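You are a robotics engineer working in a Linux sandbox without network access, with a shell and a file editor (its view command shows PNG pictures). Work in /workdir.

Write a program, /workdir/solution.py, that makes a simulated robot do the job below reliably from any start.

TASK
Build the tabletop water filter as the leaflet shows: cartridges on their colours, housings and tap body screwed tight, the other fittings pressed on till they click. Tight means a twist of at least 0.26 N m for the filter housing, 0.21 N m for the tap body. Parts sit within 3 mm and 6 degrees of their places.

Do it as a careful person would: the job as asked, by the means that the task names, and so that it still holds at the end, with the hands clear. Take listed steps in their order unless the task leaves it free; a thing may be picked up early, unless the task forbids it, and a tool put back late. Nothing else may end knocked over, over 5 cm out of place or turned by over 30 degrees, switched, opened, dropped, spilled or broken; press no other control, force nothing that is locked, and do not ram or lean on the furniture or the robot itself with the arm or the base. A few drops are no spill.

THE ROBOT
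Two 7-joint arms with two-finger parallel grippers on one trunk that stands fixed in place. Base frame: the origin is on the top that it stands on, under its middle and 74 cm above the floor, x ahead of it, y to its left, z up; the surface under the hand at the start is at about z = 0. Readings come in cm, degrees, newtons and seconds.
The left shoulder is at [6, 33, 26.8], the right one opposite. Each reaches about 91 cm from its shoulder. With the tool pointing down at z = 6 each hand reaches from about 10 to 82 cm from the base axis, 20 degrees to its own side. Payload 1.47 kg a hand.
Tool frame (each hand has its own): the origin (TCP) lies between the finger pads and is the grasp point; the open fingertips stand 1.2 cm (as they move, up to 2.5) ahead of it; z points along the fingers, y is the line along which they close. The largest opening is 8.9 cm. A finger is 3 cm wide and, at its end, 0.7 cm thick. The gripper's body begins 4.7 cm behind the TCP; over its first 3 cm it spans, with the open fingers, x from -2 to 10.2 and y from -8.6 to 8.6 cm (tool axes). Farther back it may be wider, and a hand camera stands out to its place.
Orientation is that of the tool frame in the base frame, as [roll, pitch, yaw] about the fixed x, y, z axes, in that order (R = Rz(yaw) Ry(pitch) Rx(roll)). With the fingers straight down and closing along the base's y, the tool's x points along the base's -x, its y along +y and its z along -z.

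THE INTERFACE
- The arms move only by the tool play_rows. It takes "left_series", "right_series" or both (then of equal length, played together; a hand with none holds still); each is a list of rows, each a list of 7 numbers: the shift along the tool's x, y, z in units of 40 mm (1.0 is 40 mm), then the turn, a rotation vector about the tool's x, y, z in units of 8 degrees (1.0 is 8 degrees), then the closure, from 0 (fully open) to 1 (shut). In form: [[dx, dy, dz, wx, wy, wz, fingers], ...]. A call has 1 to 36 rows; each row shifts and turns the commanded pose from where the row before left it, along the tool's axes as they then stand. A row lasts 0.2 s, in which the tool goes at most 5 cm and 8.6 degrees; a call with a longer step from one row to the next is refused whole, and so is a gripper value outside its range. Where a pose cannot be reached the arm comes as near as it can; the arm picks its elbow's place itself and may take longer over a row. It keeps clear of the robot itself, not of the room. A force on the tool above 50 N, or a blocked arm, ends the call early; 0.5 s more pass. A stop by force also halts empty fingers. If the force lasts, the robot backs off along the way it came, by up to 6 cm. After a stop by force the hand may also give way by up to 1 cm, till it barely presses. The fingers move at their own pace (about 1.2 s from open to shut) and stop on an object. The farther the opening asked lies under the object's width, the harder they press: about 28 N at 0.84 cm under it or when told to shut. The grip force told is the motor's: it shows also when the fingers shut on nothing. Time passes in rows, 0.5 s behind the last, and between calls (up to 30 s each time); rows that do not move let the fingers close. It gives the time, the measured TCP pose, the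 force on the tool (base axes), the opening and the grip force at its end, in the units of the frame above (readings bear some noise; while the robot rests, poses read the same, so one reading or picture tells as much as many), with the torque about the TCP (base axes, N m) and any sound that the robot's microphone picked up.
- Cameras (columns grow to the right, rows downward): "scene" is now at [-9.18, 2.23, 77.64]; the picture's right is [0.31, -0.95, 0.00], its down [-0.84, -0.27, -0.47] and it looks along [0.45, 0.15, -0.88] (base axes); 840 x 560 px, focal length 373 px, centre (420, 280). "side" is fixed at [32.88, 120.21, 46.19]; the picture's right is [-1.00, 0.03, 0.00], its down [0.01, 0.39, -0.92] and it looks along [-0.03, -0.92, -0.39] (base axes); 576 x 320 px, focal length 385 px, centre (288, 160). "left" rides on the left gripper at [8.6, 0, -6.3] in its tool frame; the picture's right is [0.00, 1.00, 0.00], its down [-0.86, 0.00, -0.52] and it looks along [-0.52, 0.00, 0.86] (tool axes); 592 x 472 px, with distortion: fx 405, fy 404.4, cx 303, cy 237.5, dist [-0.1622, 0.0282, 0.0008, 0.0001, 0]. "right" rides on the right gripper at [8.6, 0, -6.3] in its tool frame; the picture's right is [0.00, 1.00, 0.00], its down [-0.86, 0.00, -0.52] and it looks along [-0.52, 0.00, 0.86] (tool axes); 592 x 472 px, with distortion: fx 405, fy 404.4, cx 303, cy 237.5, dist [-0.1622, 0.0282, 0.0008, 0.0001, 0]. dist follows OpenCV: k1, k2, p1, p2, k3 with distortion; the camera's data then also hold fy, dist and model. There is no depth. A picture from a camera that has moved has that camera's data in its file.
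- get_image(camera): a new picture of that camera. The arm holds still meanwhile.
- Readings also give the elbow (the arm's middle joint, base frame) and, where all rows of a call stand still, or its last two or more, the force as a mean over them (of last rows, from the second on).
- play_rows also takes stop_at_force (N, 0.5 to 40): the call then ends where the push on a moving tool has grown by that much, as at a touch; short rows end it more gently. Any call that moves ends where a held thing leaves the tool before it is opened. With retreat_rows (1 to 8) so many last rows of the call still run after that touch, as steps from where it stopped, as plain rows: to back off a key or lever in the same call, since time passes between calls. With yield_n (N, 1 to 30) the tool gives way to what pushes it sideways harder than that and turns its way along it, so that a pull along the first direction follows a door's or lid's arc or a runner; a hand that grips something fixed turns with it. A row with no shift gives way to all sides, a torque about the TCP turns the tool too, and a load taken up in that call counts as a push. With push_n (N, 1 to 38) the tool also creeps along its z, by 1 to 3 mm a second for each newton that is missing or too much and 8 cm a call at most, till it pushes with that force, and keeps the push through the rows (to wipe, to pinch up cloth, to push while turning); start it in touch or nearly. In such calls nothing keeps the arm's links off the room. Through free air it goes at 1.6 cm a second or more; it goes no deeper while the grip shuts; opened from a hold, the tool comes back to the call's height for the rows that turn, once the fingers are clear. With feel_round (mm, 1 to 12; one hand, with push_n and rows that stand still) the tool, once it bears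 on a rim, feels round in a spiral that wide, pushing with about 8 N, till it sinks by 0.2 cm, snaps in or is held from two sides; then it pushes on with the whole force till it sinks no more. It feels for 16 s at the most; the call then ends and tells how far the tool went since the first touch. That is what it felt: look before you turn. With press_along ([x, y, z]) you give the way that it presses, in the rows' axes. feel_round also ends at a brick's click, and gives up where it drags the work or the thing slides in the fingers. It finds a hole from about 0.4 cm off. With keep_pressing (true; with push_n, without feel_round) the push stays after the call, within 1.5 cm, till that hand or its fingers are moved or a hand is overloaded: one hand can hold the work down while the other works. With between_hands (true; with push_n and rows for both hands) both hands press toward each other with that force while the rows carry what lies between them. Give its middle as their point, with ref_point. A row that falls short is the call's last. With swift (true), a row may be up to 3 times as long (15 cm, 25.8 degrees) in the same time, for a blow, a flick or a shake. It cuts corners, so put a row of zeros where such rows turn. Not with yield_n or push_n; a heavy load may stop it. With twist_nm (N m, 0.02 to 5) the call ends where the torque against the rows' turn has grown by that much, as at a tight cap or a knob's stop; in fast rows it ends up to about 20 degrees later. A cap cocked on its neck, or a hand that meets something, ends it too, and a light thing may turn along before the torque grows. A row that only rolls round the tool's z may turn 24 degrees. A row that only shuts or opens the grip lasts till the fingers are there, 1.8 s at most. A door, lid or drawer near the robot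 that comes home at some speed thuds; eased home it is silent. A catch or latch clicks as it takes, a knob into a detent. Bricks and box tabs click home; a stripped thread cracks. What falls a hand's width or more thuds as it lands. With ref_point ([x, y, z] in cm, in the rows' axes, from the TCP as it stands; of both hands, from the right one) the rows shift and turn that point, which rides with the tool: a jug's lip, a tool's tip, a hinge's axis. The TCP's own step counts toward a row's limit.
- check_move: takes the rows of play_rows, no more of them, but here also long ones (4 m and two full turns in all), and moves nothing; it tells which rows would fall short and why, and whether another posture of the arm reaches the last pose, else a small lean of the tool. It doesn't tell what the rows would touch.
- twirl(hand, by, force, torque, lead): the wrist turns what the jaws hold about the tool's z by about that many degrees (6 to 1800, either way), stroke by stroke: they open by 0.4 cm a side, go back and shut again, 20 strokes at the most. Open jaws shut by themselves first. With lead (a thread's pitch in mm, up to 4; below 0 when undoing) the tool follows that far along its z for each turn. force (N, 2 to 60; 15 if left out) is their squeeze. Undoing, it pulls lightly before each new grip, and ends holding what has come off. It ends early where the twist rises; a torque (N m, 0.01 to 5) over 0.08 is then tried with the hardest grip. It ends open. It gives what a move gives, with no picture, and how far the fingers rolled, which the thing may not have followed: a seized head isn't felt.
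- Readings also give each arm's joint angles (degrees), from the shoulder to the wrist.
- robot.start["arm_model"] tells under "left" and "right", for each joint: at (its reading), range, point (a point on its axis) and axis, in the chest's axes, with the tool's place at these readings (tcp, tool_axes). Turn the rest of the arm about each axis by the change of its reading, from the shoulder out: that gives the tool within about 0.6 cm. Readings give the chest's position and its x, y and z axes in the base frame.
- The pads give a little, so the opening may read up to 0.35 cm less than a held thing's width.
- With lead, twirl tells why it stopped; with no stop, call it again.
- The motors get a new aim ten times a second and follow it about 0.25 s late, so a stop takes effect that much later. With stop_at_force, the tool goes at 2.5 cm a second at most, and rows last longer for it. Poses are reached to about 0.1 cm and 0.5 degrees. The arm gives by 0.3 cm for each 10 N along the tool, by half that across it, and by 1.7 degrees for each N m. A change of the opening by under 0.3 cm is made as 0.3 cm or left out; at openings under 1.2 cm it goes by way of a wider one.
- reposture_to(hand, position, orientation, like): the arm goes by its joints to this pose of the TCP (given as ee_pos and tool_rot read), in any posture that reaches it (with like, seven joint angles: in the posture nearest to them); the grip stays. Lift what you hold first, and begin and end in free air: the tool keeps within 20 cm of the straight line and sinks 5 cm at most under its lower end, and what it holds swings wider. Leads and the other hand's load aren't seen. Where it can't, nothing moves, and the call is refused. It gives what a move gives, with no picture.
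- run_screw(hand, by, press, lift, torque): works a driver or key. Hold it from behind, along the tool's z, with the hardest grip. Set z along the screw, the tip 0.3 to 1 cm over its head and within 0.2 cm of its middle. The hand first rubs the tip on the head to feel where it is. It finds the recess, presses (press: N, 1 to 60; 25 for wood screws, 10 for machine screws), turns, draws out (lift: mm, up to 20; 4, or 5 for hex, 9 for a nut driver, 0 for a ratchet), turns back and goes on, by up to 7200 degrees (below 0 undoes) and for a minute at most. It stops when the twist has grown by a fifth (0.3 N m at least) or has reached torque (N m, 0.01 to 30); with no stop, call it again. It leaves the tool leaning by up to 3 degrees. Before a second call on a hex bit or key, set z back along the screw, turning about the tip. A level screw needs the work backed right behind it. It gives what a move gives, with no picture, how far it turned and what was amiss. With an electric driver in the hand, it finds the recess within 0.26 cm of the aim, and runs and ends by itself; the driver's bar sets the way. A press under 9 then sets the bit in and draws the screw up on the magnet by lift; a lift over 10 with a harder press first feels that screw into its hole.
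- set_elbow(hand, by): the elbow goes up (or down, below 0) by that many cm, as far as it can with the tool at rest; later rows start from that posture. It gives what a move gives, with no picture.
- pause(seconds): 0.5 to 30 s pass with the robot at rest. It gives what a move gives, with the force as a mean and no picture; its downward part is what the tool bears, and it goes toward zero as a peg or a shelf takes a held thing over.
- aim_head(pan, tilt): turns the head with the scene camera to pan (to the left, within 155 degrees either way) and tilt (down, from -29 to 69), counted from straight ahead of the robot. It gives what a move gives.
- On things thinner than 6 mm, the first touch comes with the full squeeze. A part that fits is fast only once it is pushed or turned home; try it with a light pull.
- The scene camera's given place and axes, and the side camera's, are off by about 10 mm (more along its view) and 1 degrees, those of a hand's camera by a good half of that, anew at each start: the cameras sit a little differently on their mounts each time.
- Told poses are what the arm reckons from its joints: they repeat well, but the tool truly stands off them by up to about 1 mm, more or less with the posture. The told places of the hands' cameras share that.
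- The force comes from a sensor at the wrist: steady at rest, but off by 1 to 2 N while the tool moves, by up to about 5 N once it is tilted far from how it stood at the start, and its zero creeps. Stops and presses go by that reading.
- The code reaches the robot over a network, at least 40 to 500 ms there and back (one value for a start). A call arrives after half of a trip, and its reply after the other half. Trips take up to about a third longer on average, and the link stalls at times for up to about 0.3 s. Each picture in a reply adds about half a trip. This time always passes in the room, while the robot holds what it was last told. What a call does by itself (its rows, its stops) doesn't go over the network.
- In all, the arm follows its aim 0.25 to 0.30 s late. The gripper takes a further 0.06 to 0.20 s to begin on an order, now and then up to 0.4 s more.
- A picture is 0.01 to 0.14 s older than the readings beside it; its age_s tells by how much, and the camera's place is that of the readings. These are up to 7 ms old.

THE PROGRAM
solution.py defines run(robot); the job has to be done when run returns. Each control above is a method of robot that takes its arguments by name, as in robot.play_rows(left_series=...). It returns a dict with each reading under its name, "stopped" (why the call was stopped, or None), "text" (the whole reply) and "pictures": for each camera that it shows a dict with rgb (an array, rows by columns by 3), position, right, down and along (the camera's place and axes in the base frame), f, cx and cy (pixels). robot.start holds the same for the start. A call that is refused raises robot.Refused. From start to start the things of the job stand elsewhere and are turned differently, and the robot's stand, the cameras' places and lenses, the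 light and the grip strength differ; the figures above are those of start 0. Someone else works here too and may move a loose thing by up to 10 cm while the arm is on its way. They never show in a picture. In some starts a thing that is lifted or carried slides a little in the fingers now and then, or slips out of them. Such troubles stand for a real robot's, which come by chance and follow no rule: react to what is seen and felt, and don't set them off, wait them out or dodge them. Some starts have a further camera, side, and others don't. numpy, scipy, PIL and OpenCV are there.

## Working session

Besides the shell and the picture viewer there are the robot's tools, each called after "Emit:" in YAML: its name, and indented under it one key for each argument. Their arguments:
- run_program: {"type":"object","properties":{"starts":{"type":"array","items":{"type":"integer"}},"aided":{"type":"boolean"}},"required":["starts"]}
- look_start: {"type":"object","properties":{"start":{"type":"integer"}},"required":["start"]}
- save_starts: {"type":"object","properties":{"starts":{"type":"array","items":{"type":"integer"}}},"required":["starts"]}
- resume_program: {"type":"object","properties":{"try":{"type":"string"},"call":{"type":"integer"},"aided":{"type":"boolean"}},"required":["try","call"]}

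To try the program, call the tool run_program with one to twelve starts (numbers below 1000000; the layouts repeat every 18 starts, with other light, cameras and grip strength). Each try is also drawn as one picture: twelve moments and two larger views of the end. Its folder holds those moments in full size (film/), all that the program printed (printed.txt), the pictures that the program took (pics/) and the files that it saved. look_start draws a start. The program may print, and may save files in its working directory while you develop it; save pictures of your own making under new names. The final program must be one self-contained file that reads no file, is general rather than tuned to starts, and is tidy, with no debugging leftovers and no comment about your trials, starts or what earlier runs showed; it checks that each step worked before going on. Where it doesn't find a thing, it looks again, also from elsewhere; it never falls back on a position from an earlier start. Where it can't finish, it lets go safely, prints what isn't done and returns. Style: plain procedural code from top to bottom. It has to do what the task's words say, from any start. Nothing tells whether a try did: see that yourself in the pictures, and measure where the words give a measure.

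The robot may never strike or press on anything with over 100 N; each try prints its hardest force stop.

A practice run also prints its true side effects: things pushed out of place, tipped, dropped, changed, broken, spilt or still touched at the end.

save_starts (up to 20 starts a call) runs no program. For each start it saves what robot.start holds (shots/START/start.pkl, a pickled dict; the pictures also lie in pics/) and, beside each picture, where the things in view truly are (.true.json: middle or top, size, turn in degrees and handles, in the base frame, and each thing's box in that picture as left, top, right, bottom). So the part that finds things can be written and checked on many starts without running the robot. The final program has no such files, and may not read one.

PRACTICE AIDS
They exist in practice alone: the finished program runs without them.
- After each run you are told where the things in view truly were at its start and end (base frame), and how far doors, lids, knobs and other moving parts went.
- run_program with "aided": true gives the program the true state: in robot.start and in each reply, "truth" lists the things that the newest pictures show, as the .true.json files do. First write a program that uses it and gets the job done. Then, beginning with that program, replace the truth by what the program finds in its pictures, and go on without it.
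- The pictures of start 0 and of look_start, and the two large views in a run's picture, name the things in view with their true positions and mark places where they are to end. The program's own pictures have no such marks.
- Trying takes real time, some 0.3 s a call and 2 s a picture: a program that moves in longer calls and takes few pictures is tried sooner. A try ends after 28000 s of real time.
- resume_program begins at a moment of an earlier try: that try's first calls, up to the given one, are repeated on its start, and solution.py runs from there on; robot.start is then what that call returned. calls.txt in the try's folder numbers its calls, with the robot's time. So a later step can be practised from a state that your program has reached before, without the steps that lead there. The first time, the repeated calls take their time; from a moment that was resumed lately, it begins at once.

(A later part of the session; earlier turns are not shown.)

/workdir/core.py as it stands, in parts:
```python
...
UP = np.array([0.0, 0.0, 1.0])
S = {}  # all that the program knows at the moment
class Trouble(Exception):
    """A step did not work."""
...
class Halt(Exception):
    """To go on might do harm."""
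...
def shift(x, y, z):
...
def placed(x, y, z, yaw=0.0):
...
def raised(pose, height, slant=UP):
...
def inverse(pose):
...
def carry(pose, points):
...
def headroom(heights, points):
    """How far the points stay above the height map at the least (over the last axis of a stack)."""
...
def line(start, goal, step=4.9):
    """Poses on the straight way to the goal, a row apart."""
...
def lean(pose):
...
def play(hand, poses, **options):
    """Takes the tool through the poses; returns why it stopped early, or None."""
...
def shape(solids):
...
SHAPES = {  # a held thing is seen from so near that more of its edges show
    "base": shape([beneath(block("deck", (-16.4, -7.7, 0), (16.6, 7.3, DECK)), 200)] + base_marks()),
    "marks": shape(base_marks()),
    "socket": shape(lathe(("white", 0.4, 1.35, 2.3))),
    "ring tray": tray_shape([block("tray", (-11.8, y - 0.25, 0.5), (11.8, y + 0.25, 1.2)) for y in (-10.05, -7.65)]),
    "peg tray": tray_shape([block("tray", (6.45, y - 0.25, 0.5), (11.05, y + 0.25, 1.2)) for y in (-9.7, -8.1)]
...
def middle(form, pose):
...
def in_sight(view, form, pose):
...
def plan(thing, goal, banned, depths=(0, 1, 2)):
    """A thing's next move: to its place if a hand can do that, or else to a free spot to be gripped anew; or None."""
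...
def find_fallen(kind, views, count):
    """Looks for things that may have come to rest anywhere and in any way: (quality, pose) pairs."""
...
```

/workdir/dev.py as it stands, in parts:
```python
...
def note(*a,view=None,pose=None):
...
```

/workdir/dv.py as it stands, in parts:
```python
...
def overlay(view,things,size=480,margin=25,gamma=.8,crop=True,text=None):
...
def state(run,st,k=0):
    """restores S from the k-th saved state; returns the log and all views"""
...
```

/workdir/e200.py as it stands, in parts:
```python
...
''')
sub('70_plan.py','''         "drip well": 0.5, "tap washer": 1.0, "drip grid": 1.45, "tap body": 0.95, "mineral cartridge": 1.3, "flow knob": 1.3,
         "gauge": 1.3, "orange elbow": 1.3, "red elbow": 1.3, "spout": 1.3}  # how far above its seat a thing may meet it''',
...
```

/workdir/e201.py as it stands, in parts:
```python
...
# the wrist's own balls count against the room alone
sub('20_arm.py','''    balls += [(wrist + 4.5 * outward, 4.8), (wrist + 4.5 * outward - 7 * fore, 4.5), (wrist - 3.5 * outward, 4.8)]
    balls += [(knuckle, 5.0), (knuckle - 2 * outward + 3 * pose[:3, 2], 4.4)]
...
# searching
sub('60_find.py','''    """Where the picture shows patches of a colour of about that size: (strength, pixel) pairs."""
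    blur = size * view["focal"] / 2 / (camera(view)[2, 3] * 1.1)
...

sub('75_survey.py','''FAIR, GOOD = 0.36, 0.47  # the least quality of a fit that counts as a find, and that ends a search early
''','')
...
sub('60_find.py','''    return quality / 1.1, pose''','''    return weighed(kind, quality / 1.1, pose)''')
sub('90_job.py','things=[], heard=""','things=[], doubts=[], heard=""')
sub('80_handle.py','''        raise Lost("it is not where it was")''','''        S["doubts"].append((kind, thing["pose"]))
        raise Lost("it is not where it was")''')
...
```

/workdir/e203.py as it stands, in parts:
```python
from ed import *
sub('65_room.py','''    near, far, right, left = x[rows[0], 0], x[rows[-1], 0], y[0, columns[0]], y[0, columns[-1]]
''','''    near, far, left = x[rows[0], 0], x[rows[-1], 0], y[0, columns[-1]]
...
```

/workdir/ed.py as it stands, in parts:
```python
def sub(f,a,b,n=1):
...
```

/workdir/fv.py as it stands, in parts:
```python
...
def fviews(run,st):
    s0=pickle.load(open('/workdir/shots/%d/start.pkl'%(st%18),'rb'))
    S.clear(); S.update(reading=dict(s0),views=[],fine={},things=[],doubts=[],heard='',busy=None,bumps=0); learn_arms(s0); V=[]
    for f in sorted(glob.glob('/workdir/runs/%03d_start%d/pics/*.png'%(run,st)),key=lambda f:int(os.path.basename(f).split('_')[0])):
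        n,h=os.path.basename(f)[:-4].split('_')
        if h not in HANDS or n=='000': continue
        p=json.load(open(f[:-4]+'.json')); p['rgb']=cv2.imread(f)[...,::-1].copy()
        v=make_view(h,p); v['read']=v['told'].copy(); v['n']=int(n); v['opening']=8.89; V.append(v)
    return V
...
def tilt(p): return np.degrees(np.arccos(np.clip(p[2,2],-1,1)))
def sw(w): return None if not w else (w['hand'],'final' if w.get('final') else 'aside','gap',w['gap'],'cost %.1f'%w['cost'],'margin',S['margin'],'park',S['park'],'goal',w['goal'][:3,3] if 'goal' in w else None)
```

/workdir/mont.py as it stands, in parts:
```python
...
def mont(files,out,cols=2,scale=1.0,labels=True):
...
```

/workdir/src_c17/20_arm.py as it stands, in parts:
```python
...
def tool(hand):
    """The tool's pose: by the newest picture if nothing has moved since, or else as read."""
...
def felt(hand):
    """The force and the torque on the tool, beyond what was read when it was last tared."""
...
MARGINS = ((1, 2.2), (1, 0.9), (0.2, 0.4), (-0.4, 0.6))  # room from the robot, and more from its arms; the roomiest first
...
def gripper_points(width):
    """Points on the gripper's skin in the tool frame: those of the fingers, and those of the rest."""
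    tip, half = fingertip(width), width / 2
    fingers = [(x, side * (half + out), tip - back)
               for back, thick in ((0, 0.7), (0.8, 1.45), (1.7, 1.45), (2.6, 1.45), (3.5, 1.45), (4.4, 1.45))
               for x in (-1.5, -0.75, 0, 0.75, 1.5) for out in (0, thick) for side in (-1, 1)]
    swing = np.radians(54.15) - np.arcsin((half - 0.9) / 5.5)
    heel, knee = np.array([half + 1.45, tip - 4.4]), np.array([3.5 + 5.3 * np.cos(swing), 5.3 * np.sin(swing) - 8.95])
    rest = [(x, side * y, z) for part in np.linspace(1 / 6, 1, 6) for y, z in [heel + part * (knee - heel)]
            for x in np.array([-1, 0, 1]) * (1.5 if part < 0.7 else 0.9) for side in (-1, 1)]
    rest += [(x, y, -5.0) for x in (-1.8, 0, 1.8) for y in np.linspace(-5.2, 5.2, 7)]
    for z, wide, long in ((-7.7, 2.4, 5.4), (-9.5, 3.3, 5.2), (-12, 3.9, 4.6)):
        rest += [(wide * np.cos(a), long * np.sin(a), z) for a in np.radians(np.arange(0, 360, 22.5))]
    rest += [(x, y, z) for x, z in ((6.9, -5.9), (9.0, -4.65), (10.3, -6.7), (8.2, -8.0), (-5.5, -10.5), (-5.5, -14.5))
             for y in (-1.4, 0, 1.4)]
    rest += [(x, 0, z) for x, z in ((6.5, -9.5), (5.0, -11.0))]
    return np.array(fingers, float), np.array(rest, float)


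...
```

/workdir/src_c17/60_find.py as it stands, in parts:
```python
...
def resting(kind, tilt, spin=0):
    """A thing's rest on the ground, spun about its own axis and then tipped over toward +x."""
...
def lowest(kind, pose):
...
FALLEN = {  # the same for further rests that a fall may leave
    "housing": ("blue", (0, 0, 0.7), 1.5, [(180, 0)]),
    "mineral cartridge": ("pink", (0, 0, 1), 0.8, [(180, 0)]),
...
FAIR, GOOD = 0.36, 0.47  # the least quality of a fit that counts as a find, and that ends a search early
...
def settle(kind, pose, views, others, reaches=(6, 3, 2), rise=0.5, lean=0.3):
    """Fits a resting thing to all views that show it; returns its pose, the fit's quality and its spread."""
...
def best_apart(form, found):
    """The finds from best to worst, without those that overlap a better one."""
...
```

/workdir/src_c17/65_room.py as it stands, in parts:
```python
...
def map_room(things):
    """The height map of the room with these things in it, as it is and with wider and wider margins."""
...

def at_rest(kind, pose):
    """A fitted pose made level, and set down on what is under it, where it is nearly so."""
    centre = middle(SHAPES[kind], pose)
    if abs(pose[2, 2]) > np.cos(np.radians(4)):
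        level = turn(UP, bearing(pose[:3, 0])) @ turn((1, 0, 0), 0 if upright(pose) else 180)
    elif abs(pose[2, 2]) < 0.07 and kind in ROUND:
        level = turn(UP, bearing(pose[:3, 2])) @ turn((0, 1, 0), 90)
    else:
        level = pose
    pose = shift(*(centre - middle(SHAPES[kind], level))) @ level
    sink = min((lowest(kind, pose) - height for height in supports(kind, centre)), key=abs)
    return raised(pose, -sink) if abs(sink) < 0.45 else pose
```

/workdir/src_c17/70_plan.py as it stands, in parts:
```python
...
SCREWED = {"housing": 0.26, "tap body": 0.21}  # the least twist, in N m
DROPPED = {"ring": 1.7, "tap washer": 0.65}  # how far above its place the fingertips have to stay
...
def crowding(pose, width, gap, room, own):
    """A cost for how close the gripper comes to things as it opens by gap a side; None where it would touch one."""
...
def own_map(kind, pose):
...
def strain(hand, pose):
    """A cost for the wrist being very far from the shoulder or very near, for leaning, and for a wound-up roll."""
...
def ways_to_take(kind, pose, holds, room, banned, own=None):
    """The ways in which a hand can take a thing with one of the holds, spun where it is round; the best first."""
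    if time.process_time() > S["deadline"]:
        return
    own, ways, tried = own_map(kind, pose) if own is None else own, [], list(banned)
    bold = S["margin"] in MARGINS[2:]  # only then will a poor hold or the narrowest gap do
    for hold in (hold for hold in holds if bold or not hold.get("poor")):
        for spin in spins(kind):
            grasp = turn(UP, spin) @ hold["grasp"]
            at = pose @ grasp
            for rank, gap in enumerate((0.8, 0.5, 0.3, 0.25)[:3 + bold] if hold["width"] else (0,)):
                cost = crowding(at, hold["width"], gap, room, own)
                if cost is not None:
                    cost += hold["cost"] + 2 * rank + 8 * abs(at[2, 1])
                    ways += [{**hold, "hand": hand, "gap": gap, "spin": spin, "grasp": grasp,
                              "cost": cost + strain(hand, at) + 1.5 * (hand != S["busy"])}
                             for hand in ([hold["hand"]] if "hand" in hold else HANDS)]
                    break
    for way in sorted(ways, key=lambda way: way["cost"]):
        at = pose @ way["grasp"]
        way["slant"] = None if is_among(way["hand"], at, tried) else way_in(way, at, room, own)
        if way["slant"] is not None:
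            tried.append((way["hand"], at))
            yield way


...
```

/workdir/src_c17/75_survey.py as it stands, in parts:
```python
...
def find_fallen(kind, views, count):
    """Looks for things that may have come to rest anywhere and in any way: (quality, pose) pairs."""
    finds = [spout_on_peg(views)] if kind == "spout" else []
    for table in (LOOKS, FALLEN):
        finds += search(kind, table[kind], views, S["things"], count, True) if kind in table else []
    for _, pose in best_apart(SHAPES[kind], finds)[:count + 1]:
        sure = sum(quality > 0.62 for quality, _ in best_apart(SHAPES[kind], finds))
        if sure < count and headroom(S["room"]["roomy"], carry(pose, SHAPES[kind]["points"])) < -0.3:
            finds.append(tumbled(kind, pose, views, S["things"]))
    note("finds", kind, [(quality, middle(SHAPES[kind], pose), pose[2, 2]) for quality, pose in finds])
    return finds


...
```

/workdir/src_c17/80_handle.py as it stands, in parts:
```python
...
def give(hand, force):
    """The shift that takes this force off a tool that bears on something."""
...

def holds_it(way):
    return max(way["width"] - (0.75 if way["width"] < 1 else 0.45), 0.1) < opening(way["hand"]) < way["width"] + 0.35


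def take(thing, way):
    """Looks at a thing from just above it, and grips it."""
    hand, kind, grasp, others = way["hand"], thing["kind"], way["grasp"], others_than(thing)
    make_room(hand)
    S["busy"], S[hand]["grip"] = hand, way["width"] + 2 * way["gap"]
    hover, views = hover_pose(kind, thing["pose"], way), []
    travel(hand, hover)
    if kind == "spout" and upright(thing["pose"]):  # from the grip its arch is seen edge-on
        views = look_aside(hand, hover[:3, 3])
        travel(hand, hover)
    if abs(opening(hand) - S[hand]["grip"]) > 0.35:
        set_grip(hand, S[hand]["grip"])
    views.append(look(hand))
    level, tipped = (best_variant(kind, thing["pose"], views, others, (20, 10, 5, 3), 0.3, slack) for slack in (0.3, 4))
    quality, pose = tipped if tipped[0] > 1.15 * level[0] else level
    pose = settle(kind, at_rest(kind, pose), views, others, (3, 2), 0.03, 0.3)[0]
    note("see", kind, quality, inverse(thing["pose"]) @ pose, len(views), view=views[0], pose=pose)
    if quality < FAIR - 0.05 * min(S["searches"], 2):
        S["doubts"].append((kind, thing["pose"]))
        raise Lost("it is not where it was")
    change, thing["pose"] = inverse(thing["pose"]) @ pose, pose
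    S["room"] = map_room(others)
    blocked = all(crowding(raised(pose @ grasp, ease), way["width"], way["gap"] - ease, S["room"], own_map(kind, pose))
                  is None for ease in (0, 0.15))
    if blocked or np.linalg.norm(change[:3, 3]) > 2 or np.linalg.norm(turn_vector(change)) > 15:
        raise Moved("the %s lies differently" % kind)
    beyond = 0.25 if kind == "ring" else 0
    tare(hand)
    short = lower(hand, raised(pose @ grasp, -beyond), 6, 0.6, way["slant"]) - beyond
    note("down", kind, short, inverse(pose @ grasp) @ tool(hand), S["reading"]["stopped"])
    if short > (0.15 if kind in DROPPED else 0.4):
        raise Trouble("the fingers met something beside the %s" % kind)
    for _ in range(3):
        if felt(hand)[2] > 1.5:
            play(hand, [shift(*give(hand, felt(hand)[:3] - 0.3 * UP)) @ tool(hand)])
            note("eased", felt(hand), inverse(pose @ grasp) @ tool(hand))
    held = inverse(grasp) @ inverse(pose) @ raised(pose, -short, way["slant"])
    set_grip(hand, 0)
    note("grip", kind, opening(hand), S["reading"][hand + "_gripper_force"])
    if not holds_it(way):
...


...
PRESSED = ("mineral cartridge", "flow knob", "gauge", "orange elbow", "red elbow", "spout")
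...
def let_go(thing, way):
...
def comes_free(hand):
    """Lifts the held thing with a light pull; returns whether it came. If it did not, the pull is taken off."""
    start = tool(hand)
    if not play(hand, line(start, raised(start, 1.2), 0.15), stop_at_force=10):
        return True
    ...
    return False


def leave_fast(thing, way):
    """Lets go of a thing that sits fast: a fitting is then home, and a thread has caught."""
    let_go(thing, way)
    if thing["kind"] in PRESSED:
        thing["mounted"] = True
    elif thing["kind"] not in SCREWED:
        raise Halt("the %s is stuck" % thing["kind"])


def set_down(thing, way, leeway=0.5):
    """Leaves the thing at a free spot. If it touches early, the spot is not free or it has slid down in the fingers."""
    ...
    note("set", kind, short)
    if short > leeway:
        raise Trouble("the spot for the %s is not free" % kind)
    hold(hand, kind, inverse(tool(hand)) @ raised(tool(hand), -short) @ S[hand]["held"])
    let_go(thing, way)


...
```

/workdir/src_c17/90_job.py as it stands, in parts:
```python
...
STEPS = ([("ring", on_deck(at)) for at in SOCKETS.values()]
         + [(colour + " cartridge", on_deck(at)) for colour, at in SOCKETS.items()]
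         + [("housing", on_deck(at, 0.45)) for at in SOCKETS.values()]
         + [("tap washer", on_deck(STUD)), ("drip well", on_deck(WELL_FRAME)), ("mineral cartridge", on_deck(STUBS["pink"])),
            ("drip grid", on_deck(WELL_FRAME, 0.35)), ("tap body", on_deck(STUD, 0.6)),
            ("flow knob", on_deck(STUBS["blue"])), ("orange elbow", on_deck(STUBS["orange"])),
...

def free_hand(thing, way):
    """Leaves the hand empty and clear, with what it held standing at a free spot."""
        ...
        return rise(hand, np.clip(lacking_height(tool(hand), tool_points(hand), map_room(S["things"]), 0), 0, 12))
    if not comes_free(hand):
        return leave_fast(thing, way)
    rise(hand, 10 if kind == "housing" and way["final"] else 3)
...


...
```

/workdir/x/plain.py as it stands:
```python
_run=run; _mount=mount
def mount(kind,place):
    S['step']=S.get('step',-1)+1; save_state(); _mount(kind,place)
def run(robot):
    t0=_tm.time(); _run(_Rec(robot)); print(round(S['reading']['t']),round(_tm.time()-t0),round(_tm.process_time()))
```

View /workdir/v/a.jpg

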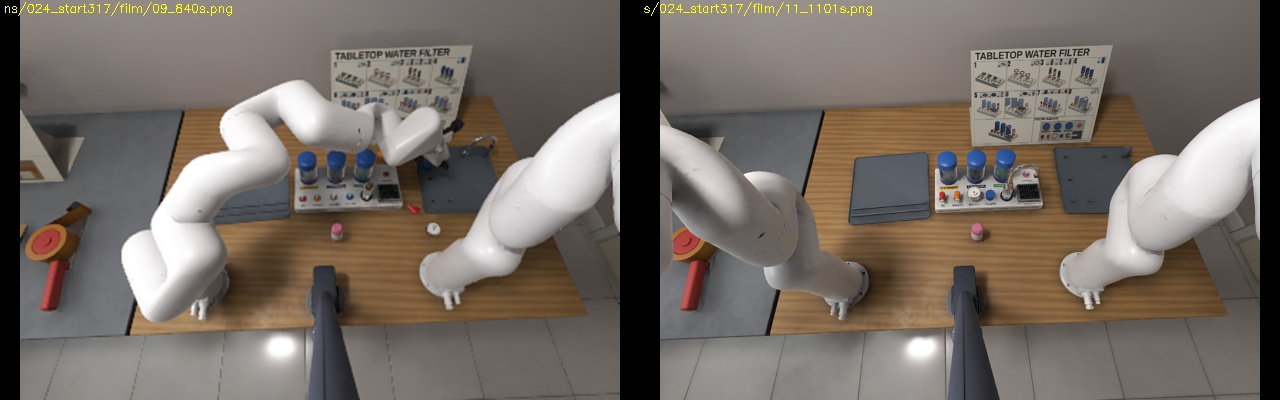

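```bash
cd /workdir && cat > e205.py <<'E'
from ed import *
sub('20_arm.py','''    rest += [(x, y, z) for x, z in ((6.9, -5.9), (9.0, -4.65), (10.3, -6.7), (8.2, -8.0), (-5.5, -10.5), (-5.5, -14.5))
             for y in (-1.4, 0, 1.4)]
    rest += [(x, 0, z) for x, z in ((6.5, -9.5), (5.0, -11.0))]
''','''    rest += [(x, y, z) for x, z in ((6.9, -5.9), (9.0, -4.65), (10.3, -6.7), (8.2, -8.0), (-5.5, -10.5), (-5.5, -14.5))
             for y in (-1.4, 0, 1.4)]
    rest += [(10.2, -1.7, -8.2), (10.2, 1.7, -8.2), (6.5, 0, -9.5), (5.0, 0, -11.0)]
''')
sub('65_room.py','''def at_rest(kind, pose):
''','''def at_rest(kind, pose, within=0.45):
''')
sub('65_room.py','if abs(sink) < 0.45 else pose','if abs(sink) < within else pose')
sub('80_handle.py','''    pose = settle(kind, at_rest(kind, pose), views, others, (3, 2), 0.03, 0.3)[0]
''','''    pose = settle(kind, at_rest(kind, pose, 0.17 if kind in DROPPED else 0.45), views, others, (3, 2), 0.03, 0.3)[0]
''')
sub('80_handle.py','''def holds_it(way):''','''def ease(hand):
    """Takes a push off the tool."""
    for _ in range(3):
        if felt(hand)[2] > 1.5:
            play(hand, [shift(*give(hand, felt(hand)[:3] - 0.3 * UP)) @ tool(hand)])
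            note("eased", felt(hand))


def holds_it(way):''')
sub('80_handle.py','''def take(thing, way):
    """Looks at a thing from just above it, and grips it."""''','''def take(thing, way, leeway):
    """Looks at a thing from just above it, and grips it if the fingers get down to within the leeway."""''')
sub('80_handle.py','''    blocked = all(crowding(raised(pose @ grasp, ease), way["width"], way["gap"] - ease, S["room"], own_map(kind, pose))
                  is None for ease in (0, 0.15))''','''    blocked = all(crowding(raised(pose @ grasp, less), way["width"], way["gap"] - less, S["room"], own_map(kind, pose))
                  is None for less in (0, 0.15))''')
sub('80_handle.py','''    if short > (0.15 if kind in DROPPED else 0.4):
        raise Trouble("the fingers met something beside the %s" % kind)
    for _ in range(3):
        if felt(hand)[2] > 1.5:
            play(hand, [shift(*give(hand, felt(hand)[:3] - 0.3 * UP)) @ tool(hand)])
            note("eased", felt(hand), inverse(pose @ grasp) @ tool(hand))
''','''    if short > leeway:
        raise Trouble("the fingers met something beside the %s" % kind)
    ease(hand)
''')
sub('80_handle.py','''    start = tool(hand)
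    if not play(hand, line(start, raised(start, 1.2), 0.15), stop_at_force=10):''','''    ease(hand)
    start = tool(hand)
    if not play(hand, line(start, raised(start, 1.2), 0.15), stop_at_force=10):''')
sub('80_handle.py','''def leave_fast(thing, way):
    """Lets go of a thing that sits fast: a fitting is then home, and a thread has caught."""
    let_go(thing, way)
    if thing["kind"] in PRESSED:
        thing["mounted"] = True
    elif thing["kind"] not in SCREWED:
        raise Halt("the %s is stuck" % thing["kind"])


''','')
sub('90_job.py','''def free_hand(thing, way):''','''def leave_fast(thing, way):
    """Lets go of a thing that sits fast; a fitting that does so in its place is home."""
    let_go(thing, way)
    place = S["base"]["pose"] @ dict(STEPS)[thing["kind"]]
    if thing["kind"] in PRESSED and np.linalg.norm((thing["pose"] - place)[:3, 3]) < 0.7:
        thing.update(pose=place, mounted=True)


def free_hand(thing, way):''')
sub('90_job.py','''    if not comes_free(hand):
        return leave_fast''','''    if way["final"] and not comes_free(hand):
        return leave_fast''')
sub('90_job.py','''        take(thing, way)
''','''        take(thing, way, 0.15 if thing["kind"] in DROPPED and len(banned) < 3 else 0.4)
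''')
sub('70_plan.py','''                              "cost": cost + strain(hand, at) + 1.5 * (hand != S["busy"])}''','''                              "cost": cost + strain(hand, at) + 1.5 * (hand != S["busy"]) + 1.5 * failed.count(hand)}''')
sub('70_plan.py','''    bold = S["margin"] in MARGINS[2:]''','''    failed = [hand for hand, _ in banned]
    bold = S["margin"] in MARGINS[2:]''')
sub('60_find.py','''    "housing": ("blue", (0, 0, 0.7), 1.5, [(180, 0)]),''','''    "housing": ("blue", (0, 0, 0.7), 1.5, [(180, 0), (158, 0)]),''')
E
python3 e205.py && python3 build.py x/plain.py && cat build.py | head -40 && cat > t125.py <<'E'
from dv import *
core.note=lambda *a,**k:None
fs=sorted(glob.glob('/workdir/runs/024_start322/state*.pkl')); k=max(i for i,f in enumerate(fs) if int(f[-8:-4])<212)
L,V=state(24,322,k)
f=SHAPES['housing']
S['things']=[t for t in S['things'] if t['kind']!='housing' or t.get('mounted')]; S['room']=map_room(S['things']); S['doubts']=[]
print([ (t['kind'],middle(SHAPES[t['kind']],t['pose'])) for t in S['things'] if t['kind']=='housing'])
for hi in (217,221,226,244):
    vs=[v for v in V if 212<v['n']<hi]; t=time.time()
    finds=find_fallen('housing',vs,1)
    print(hi,[('%.2f'%q,middle(f,p),p[:3,2]) for q,p in finds],'%.1f s'%(time.time()-t))
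q,p=max(finds,key=lambda x:x[0])
p2,q2,_=settle('housing',p,vs,[],(12,8,5,3,2),0.5,10); print(q2,middle(f,p2),p2[:3,2],lowest('housing',p2))
mont([overlay(v,[(f,p2)],340,40,text='%d'%v['n']) for v in vs if in_sight(v,f,p2)][:8],'v/a.jpg',4,1)
pickle.dump(p2,open('p322.pkl','wb'))
E
python3 t125.py
```

```text
import sys,glob,re
src=''.join(open(f).read().rstrip('\n')+'\n\n' for f in sorted(glob.glob('/workdir/src/*.py'))).rstrip('\n')+'\n'
open('/workdir/core.py','w').write(src)
if len(sys.argv)>1: src+=open('/workdir/dev.py').read()+'\n'+open(sys.argv[1]).read()
else:
    src=''.join(l for l in src.splitlines(True) if not l.lstrip().startswith('note('))
    assert not re.search(r'note\(|said\(|true_rel|_TN',src)
compile(src,'solution.py','exec')
open('/workdir/solution.py','w').write(src)
[('housing', array([37.54, 13.54,  9.33])), ('housing', array([37.52,  5.04,  9.33]))]
217 [('0.38', array([62.06, 39.21,  3.21]), array([-0.61, -0.79,  0.  ])), ('0.39', array([53.74, 34.87,  5.97]), array([ 0.37, -0.26, -0.89]))] 0.6 s
221 [('0.38', array([62.06, 39.21,  3.21]), array([-0.61, -0.79,  0.  ])), ('0.25', array([52.58, 42.87,  2.73]), array([-0.01, -1.  , -0.02])), ('0.28', array([54.25, 35.86,  5.43]), array([ 0.43, -0.01, -0.9 ]))] 1.7 s
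226 [('0.27', array([63.71, 42.35,  2.81]), array([-0.92, -0.38,  0.07])), ('0.25', array([58.49, 37.11,  2.95]), array([-0.54, -0.84, -0.03])), ('0.31', array([54.36, 35.39,  5.31]), array([ 0.45, -0.1 , -0.89]))] 2.9 s
244 [('0.21', array([58.51, 37.13,  2.94]), array([-0.54, -0.84, -0.03])), ('0.15', array([53.15, 36.04,  5.28]), array([-0.02, -0.06,  1.  ])), ('0.29', array([54.31, 35.37,  5.29]), array([ 0.44, -0.11, -0.89]))] 5.5 s
0.5970623949211235 [54.82 35.15  5.51] [ 0.53 -0.15 -0.83] 0.10431950499221543
```

View /workdir/v/a.jpg

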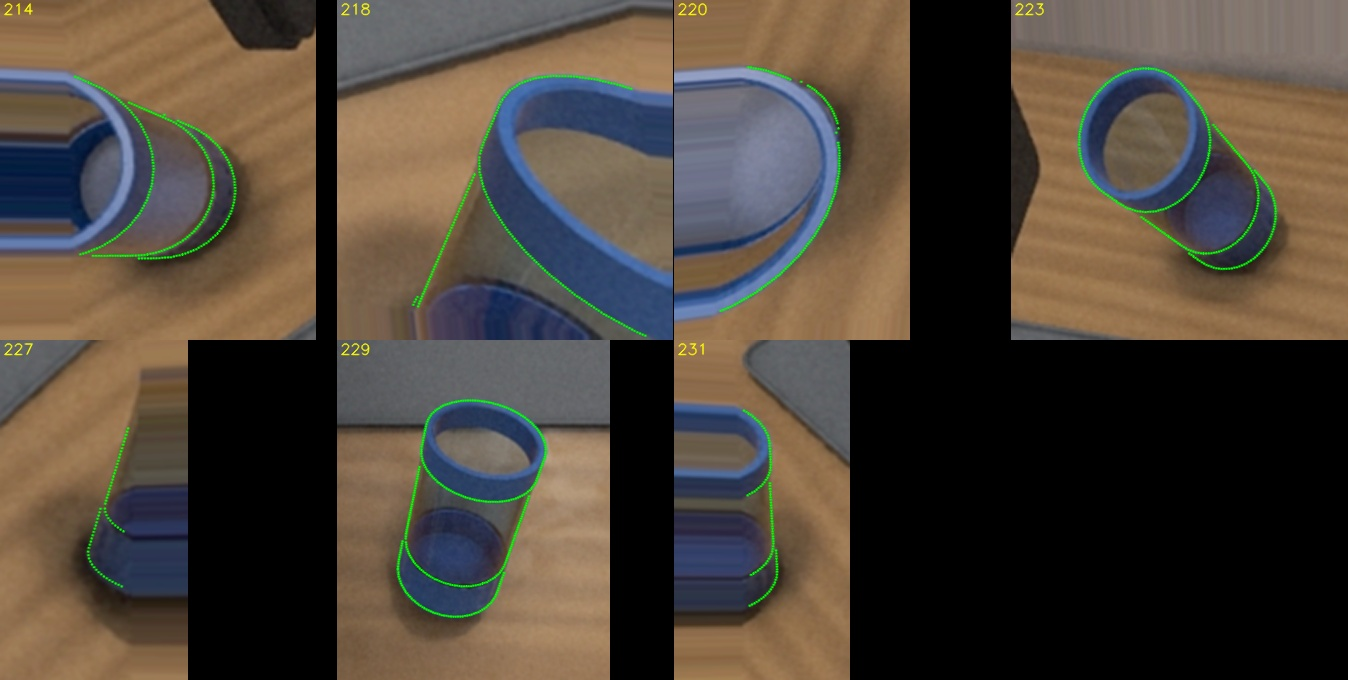

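```bash
cd /workdir && cat > e206.py <<'E'
from ed import *
sub('60_find.py','[(180, 0), (158, 0)]','[(180, 0), (146, 0)]')
sub('75_survey.py','''    for _, pose in best_apart(SHAPES[kind], finds)[:count + 1]:
        sure = sum(quality > 0.62 for quality, _ in best_apart(SHAPES[kind], finds))
        if sure < count and headroom(S["room"]["roomy"], carry(pose, SHAPES[kind]["points"])) < -0.3:
''','''    for quality, pose in best_apart(SHAPES[kind], finds)[:count + 1]:
        sure = sum(find[0] > 0.62 for find in best_apart(SHAPES[kind], finds))
        if sure < count and (quality < GOOD or headroom(S["room"]["roomy"], carry(pose, SHAPES[kind]["points"])) < -0.3):
''')
E
python3 e206.py && python3 build.py x/plain.py && cat >> t125.py <<'E'
from fv import sw,tilt
goal=S['base']['pose']@STEPS[8][1]
for pose in (p2, placed(54.8,35.2,0,0)@resting('housing',180),placed(45,25,0.5,100)@resting('housing',146),placed(20,20,0,-100)@resting('housing',146)):
    thing={'kind':'housing','pose':at_rest('housing',pose)}; S['things'].append(thing)
    for k in range(4):
        t=time.time(); w=plan(thing,goal,[]); print(k,'tilt %.0f'%tilt(thing['pose']),sw(w),w and ('lean %.0f -> %.0f'%(lean(thing['pose']@w['grasp']),lean(w['goal']@w['grasp'])),w['width'],w.get('tips')),'%.1f s'%(time.time()-t))
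        if not w or w['final']: break
        thing['pose']=w['goal']
    S['things'].pop()
E
timeout 300 python3 t125.py; cat t96.py
```

```text
[('housing', array([37.54, 13.54,  9.33])), ('housing', array([37.52,  5.04,  9.33]))]
217 [('0.38', array([62.06, 39.21,  3.21]), array([-0.61, -0.79,  0.  ])), ('0.42', array([54.43, 35.14,  5.86]), array([ 0.53, -0.15, -0.83])), ('0.38', array([54.9 , 35.28,  5.76]), array([ 0.49, -0.19, -0.85])), ('0.35', array([59.46, 38.67,  5.22]), array([ 0.45, -0.55, -0.7 ]))] 1.0 s
221 [('0.38', array([62.06, 39.21,  3.21]), array([-0.61, -0.79,  0.  ])), ('0.25', array([52.58, 42.87,  2.73]), array([-0.01, -1.  , -0.02])), ('0.58', array([54.8 , 35.16,  5.49]), array([ 0.53, -0.15, -0.84])), ('0.35', array([59.46, 38.67,  5.22]), array([ 0.45, -0.55, -0.7 ]))] 1.8 s
226 [('0.27', array([63.71, 42.35,  2.81]), array([-0.92, -0.38,  0.07])), ('0.25', array([58.49, 37.11,  2.95]), array([-0.54, -0.84, -0.03])), ('0.60', array([54.8 , 35.15,  5.52]), array([ 0.53, -0.15, -0.83])), ('0.29', array([60.94, 40.  ,  4.57]), array([-0.8 , -0.5 ,  0.32]))] 2.0 s
244 [('0.21', array([58.51, 37.13,  2.94]), array([-0.54, -0.84, -0.03])), ('0.15', array([53.15, 36.04,  5.28]), array([-0.02, -0.06,  1.  ])), ('0.60', array([54.82, 35.15,  5.51]), array([ 0.53, -0.15, -0.83])), ('0.23', array([57.78, 37.02,  4.5 ]), array([-0.31, -0.74, -0.59]))] 4.8 s
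0.5988071349905262 [54.83 35.15  5.51] [ 0.53 -0.15 -0.83] 0.10534814938497661
0 tilt 146 ('left', 'aside', 'gap', 0.8, 'cost 8.0', 'margin', (1, 2.2), 'park', 115, 'goal', array([32.65, 33.25,  3.3 ])) ('lean 26 -> 30', 5.6, 6.0) 2.0 s
1 tilt 90 ('left', 'aside', 'gap', 0.8, 'cost 11.9', 'margin', (1, 2.2), 'park', 115, 'goal', array([18.25,  1.75,  0.  ])) ('lean 45 -> 45', 5.6, 6.0) 0.9 s
2 tilt 0 ('left', 'final', 'gap', 0.8, 'cost 4.0', 'margin', (1, 2.2), 'park', 115, 'goal', array([37.52, -3.46,  4.23])) ('lean 0 -> 0', 5.6, np.float64(7.0)) 0.4 s
0 tilt 180 ('left', 'aside', 'gap', 0.8, 'cost 7.8', 'margin', (1, 2.2), 'park', 115, 'goal', array([32.65, 33.25,  3.3 ])) ('lean 60 -> 30', 5.6, 6.0) 2.1 s
1 tilt 90 ('right', 'aside', 'gap', 0.8, 'cost 13.9', 'margin', (1, 2.2), 'park', 115, 'goal', array([18.25,  1.75,  0.  ])) ('lean 30 -> 60', 5.6, 6.0) 0.9 s
2 tilt 0 ('left', 'final', 'gap', 0.8, 'cost 4.0', 'margin', (1, 2.2), 'park', 115, 'goal', array([37.52, -3.46,  4.23])) ('lean 0 -> 0', 5.6, np.float64(7.0)) 0.3 s
0 tilt 146 ('left', 'aside', 'gap', 0.8, 'cost 6.7', 'margin', (1, 2.2), 'park', 115, 'goal', array([32.65, 33.25,  3.3 ])) ('lean 26 -> 30', 5.6, 6.0) 2.1 s
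1 tilt 90 ('left', 'aside', 'gap', 0.8, 'cost 12.1', 'margin', (1, 2.2), 'park', 115, 'goal', array([18.25,  1.75,  0.  ])) ('lean 45 -> 45', 5.6, 6.0) 1.2 s
2 tilt 0 ('left', 'final', 'gap', 0.8, 'cost 4.0', 'margin', (1, 2.2), 'park', 115, 'goal', array([37.52, -3.46,  4.23])) ('lean 0 -> 0', 5.6, np.float64(7.0)) 0.4 s
0 tilt 146 ('left', 'aside', 'gap', 0.8, 'cost 7.6', 'margin', (1, 2.2), 'park', 115, 'goal', array([32.65, 33.25,  3.3 ])) ('lean 26 -> 30', 5.6, 6.0) 1.7 s
1 tilt 90 ('left', 'aside', 'gap', 0.8, 'cost 11.9', 'margin', (1, 2.2), 'park', 115, 'goal', array([18.25,  1.75,  0.  ])) ('lean 45 -> 45', 5.6, 6.0) 0.9 s
2 tilt 0 ('left', 'final', 'gap', 0.8, 'cost 4.0', 'margin', (1, 2.2), 'park', 115, 'goal', array([37.52, -3.46,  4.23])) ('lean 0 -> 0', 5.6, np.float64(7.0)) 0.4 s
# whole job on the kinematic stand-in, from the first saved state of real runs
import sys
if sys.argv[1]=='old':
    import importlib.util as u; sp=u.spec_from_file_location('core','w/core_old.py'); m=u.module_from_spec(sp); sys.modules['core']=m; sp.loader.exec_module(m)
exec(open('t22.py').read().split('for st in map')[0].replace('dump_traceback_later(500','dump_traceback_later(5000'))
cv2.setNumThreads(1)
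ALL=[(22,198),(19,109),(19,110),(19,111),(19,112),(22,203),(22,204),(22,205),(22,206),(22,207),(22,208),(22,209),(19,120),(22,211),(19,122),(22,213),(22,214),(22,215)]
p0=core.plan
def plan2(*a,**k):
    t=time.process_time(); w=p0(*a,**k); O.append(('-' if not w else w['hand'][0].upper() if w['final'] else w['hand'][0])+('' if S['margin']==MARGINS[0] else str(MARGINS.index(S['margin'])))+('[%.0fs]'%(time.process_time()-t) if time.process_time()-t>5 else '')); return w
core.plan=plan2
for k in map(int,sys.argv[2:]):
    run,st=ALL[k]; f=sorted(glob.glob('/workdir/runs/%03d_start%d/state*.pkl'%(run,st)))[0]; L=lg.load(run,st); n=int(f[-8:-4])
    S.clear(); S.update(pickle.load(open(f,'rb'))); rd=[r for _,_,r,_ in L[:n+1] if not isinstance(r,str) and 'left_ee_pos' in r][-1]; del L
    R=F(core,rd); R.tw=R.sw=0; R.r['stopped']=None; S.update(robot=R,reading=R.r,fine={},bumps=0,heard='',views=[]); S['room']=map_room(S['things']); O=[]; t1=time.process_time()
    for kind,loc in STEPS:
        O.append(' '+kind[:2]+':')
        try: mount(kind,loc)
        except Exception as e:
            import traceback; O.append(repr(e)[:20]+"@"+">".join(x.name for x in traceback.extract_tb(e.__traceback__)[1:]))
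    print(k,''.join(O),'total %.0f cpu %.0f'%(R.t,time.process_time()-t1),flush=True)
```

```bash
cd /workdir && (OMP_NUM_THREADS=1 timeout 420 python3 t96.py new 0 1 2 3 4 5 6 7 8 > o_a.txt 2>&1 &) ; (OMP_NUM_THREADS=1 timeout 420 python3 t96.py new 9 10 11 12 13 14 15 16 17 > o_b.txt 2>&1 &) ; cat > t126.py <<'E'
import sys,glob,cv2,json,os,numpy as np
from mont import mont
run=sys.argv[1]; ims=[]
for d in sorted(glob.glob('/workdir/runs/%s_start*'%run)):
    fs=sorted([f for f in glob.glob(d+'/pics/*.png')],key=lambda f:int(os.path.basename(f).split('_')[0]))
    im=cv2.imread(glob.glob(d+'/film/11_*')[0]); h,w=im.shape[:2]
    hsv=cv2.cvtColor(im,cv2.COLOR_BGR2HSV); m=(abs(hsv[...,0].astype(int)-110)<8)&(hsv[...,1]>130)&(hsv[...,2]>90)
    m[:int(h*.3)]=0
    ys,xs=np.nonzero(m); x,y=(int(np.median(xs)),int(np.median(ys))) if len(xs) else (w//2,h//2)
    x=np.clip(x,110,w-110); y=np.clip(y+10,75,h-75)
    c=cv2.resize(im[y-75:y+75,x-110:x+110],None,fx=2,fy=2,interpolation=cv2.INTER_CUBIC); cv2.putText(c,d[-8:],(3,14),0,.5,(0,255,255),1); ims.append(c)
mont(ims,'v/a.jpg',3,1)
E
python3 t126.py 024
```

```text
(no output)
```

View /workdir/v/a.jpg

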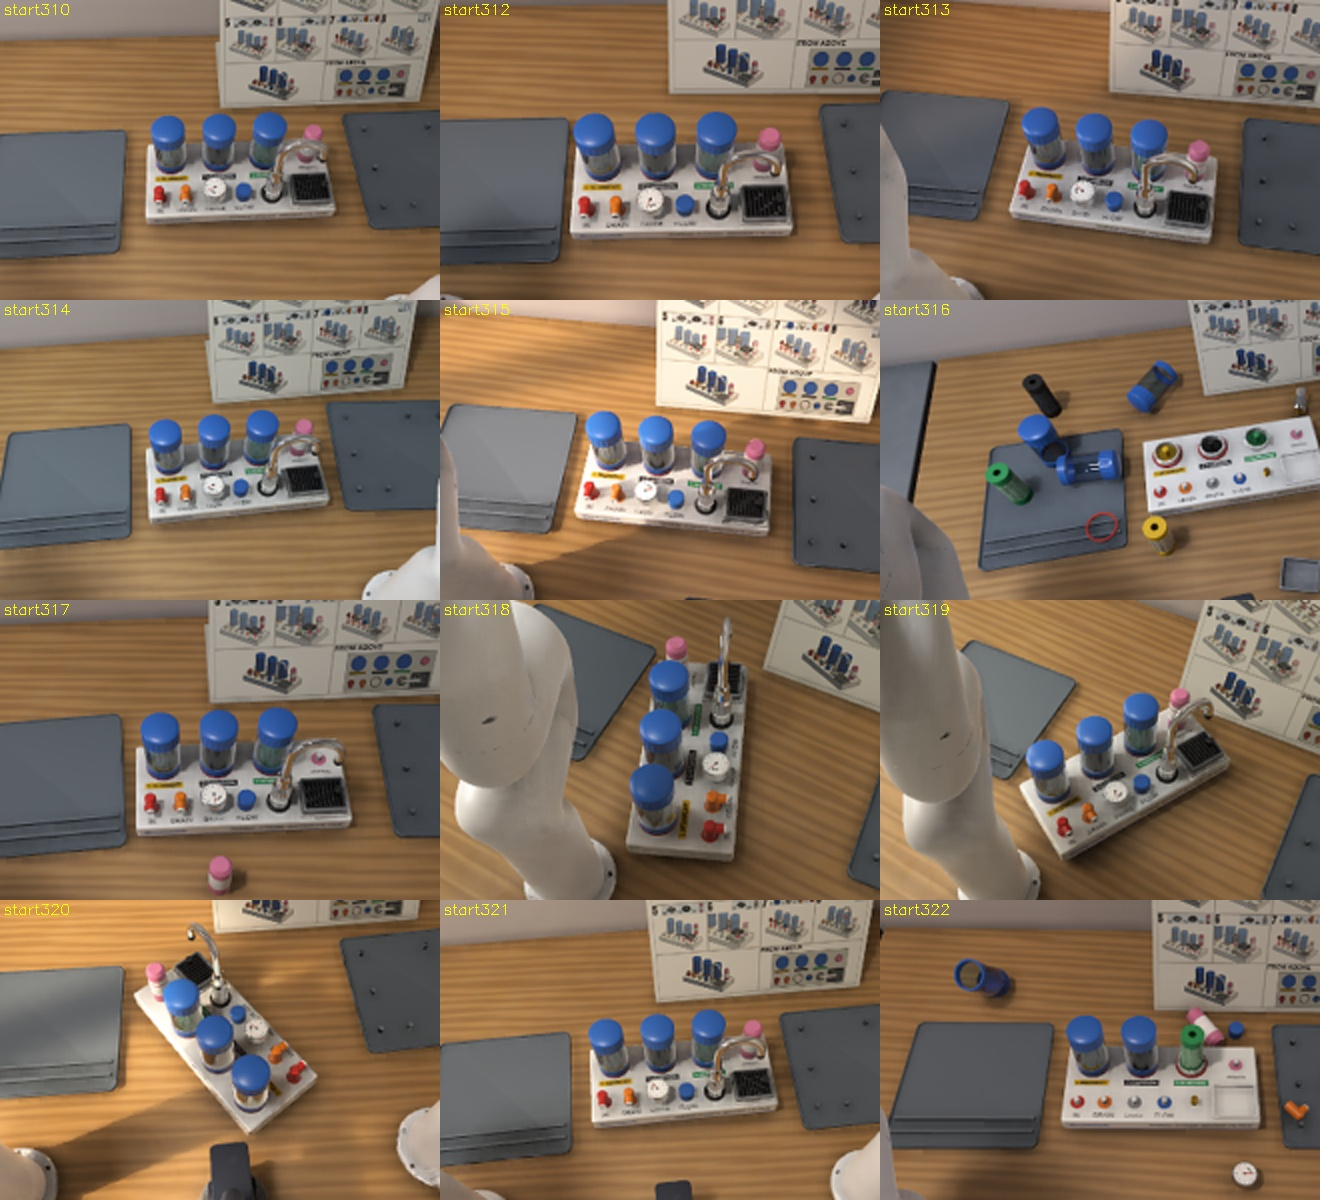

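```bash
cd /workdir && sleep 100; cat o_a.txt o_b.txt
```

```text
0  ri:LTypeError('take2() t@mount>move ri:LTypeError('take2() t@mount>move ri:LTypeError('take2() t@mount>move ye:LTypeError('take2() t@mount>move bl:rTypeError('take2() t@mount>move gr:LTypeError('take2() t@mount>move ho:LTypeError('take2() t@mount>move ho:LTypeError('take2() t@mount>move ho:LTypeError('take2() t@mount>move ta:LTypeError('take2() t@mount>move dr:LTypeError('take2() t@mount>move mi:lTypeError('take2() t@mount>move dr:RTypeError('take2() t@mount>move ta:lTypeError('take2() t@mount>move fl:LTypeError('take2() t@mount>move or:rTypeError('take2() t@mount>move re:rTypeError('take2() t@mount>move ga:LTypeError('take2() t@mount>move sp:RTypeError('take2() t@mount>move total 0 cpu 27
1  ri:RTypeError('take2() t@mount>move ri:RTypeError('take2() t@mount>move ri:RTypeError('take2() t@mount>move ye:RTypeError('take2() t@mount>move bl:RTypeError('take2() t@mount>move gr:LTypeError('take2() t@mount>move ho:LTypeError('take2() t@mount>move ho:LTypeError('take2() t@mount>move ho:LTypeError('take2() t@mount>move ta:RTypeError('take2() t@mount>move dr:RTypeError('take2() t@mount>move mi:rTypeError('take2() t@mount>move dr:RTypeError('take2() t@mount>move ta:RTypeError('take2() t@mount>move fl:RTypeError('take2() t@mount>move or:rTypeError('take2() t@mount>move re:lTypeError('take2() t@mount>move ga:RTypeError('take2() t@mount>move sp:RTypeError('take2() t@mount>move total 0 cpu 26
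2  ri:LTypeError('take2() t@mount>move ri:LTypeError('take2() t@mount>move ri:LTypeError('take2() t@mount>move ye:LTypeError('take2() t@mount>move bl:LTypeError('take2() t@mount>move gr:LTypeError('take2() t@mount>move ho:LTypeError('take2() t@mount>move ho:LTypeError('take2() t@mount>move ho:LTypeError('take2() t@mount>move ta:RTypeError('take2() t@mount>move dr:RTypeError('take2() t@mount>move mi:lTypeError('take2() t@mount>move dr:RTypeError('take2() t@mount>move ta:RTypeError('take2() t@mount>move fl:RTypeError('take2() t@mount>move or:rTypeError('take2() t@mount>move re:rTypeError('take2() t@mount>move ga:RTypeError('take2() t@mount>move sp:RTypeError('take2() t@mount>move total 0 cpu 25
3  ri:RTypeError('take2() t@mount>move ri:RTypeError('take2() t@mount>move ri:RTypeError('take2() t@mount>move ye:LTypeError('take2() t@mount>move bl:LTypeError('take2() t@mount>move gr:RTypeError('take2() t@mount>move ho:RTypeError('take2() t@mount>move ho:RTypeError('take2() t@mount>move ho:RTypeError('take2() t@mount>move ta:RTypeError('take2() t@mount>move dr:RTypeError('take2() t@mount>move mi:rTypeError('take2() t@mount>move dr:RTypeError('take2() t@mount>move ta:rTypeError('take2() t@mount>move fl:RTypeError('take2() t@mount>move or:rTypeError('take2() t@mount>move re:rTypeError('take2() t@mount>move ga:LTypeError('take2() t@mount>move sp:RTypeError('take2() t@mount>move total 0 cpu 25
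9  ri:LTypeError('take2() t@mount>move ri:LTypeError('take2() t@mount>move ri:LTypeError('take2() t@mount>move ye:LTypeError('take2() t@mount>move bl:LTypeError('take2() t@mount>move gr:LTypeError('take2() t@mount>move ho:LTypeError('take2() t@mount>move ho:LTypeError('take2() t@mount>move ho:LTypeError('take2() t@mount>move ta:LTypeError('take2() t@mount>move dr:RTypeError('take2() t@mount>move mi:lTypeError('take2() t@mount>move dr:RTypeError('take2() t@mount>move ta:rTypeError('take2() t@mount>move fl:LTypeError('take2() t@mount>move or:lTypeError('take2() t@mount>move re:rTypeError('take2() t@mount>move ga:LTypeError('take2() t@mount>move sp:RTypeError('take2() t@mount>move total 0 cpu 30
10  ri:LTypeError('take2() t@mount>move ri:LTypeError('take2() t@mount>move ri:LTypeError('take2() t@mount>move ye:LTypeError('take2() t@mount>move bl:LTypeError('take2() t@mount>move gr:LTypeError('take2() t@mount>move ho:LTypeError('take2() t@mount>move ho:LTypeError('take2() t@mount>move ho:LTypeError('take2() t@mount>move ta:RTypeError('take2() t@mount>move dr:LTypeError('take2() t@mount>move mi:rTypeError('take2() t@mount>move dr:RTypeError('take2() t@mount>move ta:rTypeError('take2() t@mount>move fl:RTypeError('take2() t@mount>move or:rTypeError('take2() t@mount>move re:lTypeError('take2() t@mount>move ga:RTypeError('take2() t@mount>move sp:RTypeError('take2() t@mount>move total 0 cpu 26
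11  ri:LTypeError('take2() t@mount>move ri:LTypeError('take2() t@mount>move ri:LTypeError('take2() t@mount>move ye:RTypeError('take2() t@mount>move bl:LTypeError('take2() t@mount>move gr:LTypeError('take2() t@mount>move ho:LTypeError('take2() t@mount>move ho:LTypeError('take2() t@mount>move ho:LTypeError('take2() t@mount>move ta:RTypeError('take2() t@mount>move dr:RTypeError('take2() t@mount>move mi:lTypeError('take2() t@mount>move dr:RTypeError('take2() t@mount>move ta:lTypeError('take2() t@mount>move fl:RTypeError('take2() t@mount>move or:rTypeError('take2() t@mount>move re:rTypeError('take2() t@mount>move ga:RTypeError('take2() t@mount>move sp:RTypeError('take2() t@mount>move total 0 cpu 26
12  ri:LTypeError('take2() t@mount>move ri:LTypeError('take2() t@mount>move ri:LTypeError('take2() t@mount>move ye:LTypeError('take2() t@mount>move bl:LTypeError('take2() t@mount>move gr:LTypeError('take2() t@mount>move ho:l2TypeError('take2() t@mount>move ho:LTypeError('take2() t@mount>move ho:LTypeError('take2() t@mount>move ta:LTypeError('take2() t@mount>move dr:LTypeError('take2() t@mount>move mi:LTypeError('take2() t@mount>move dr:LTypeError('take2() t@mount>move ta:lTypeError('take2() t@mount>move fl:LTypeError('take2() t@mount>move or:lTypeError('take2() t@mount>move re:rTypeError('take2() t@mount>move ga:RTypeError('take2() t@mount>move sp:RTypeError('take2() t@mount>move total 0 cpu 29
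```

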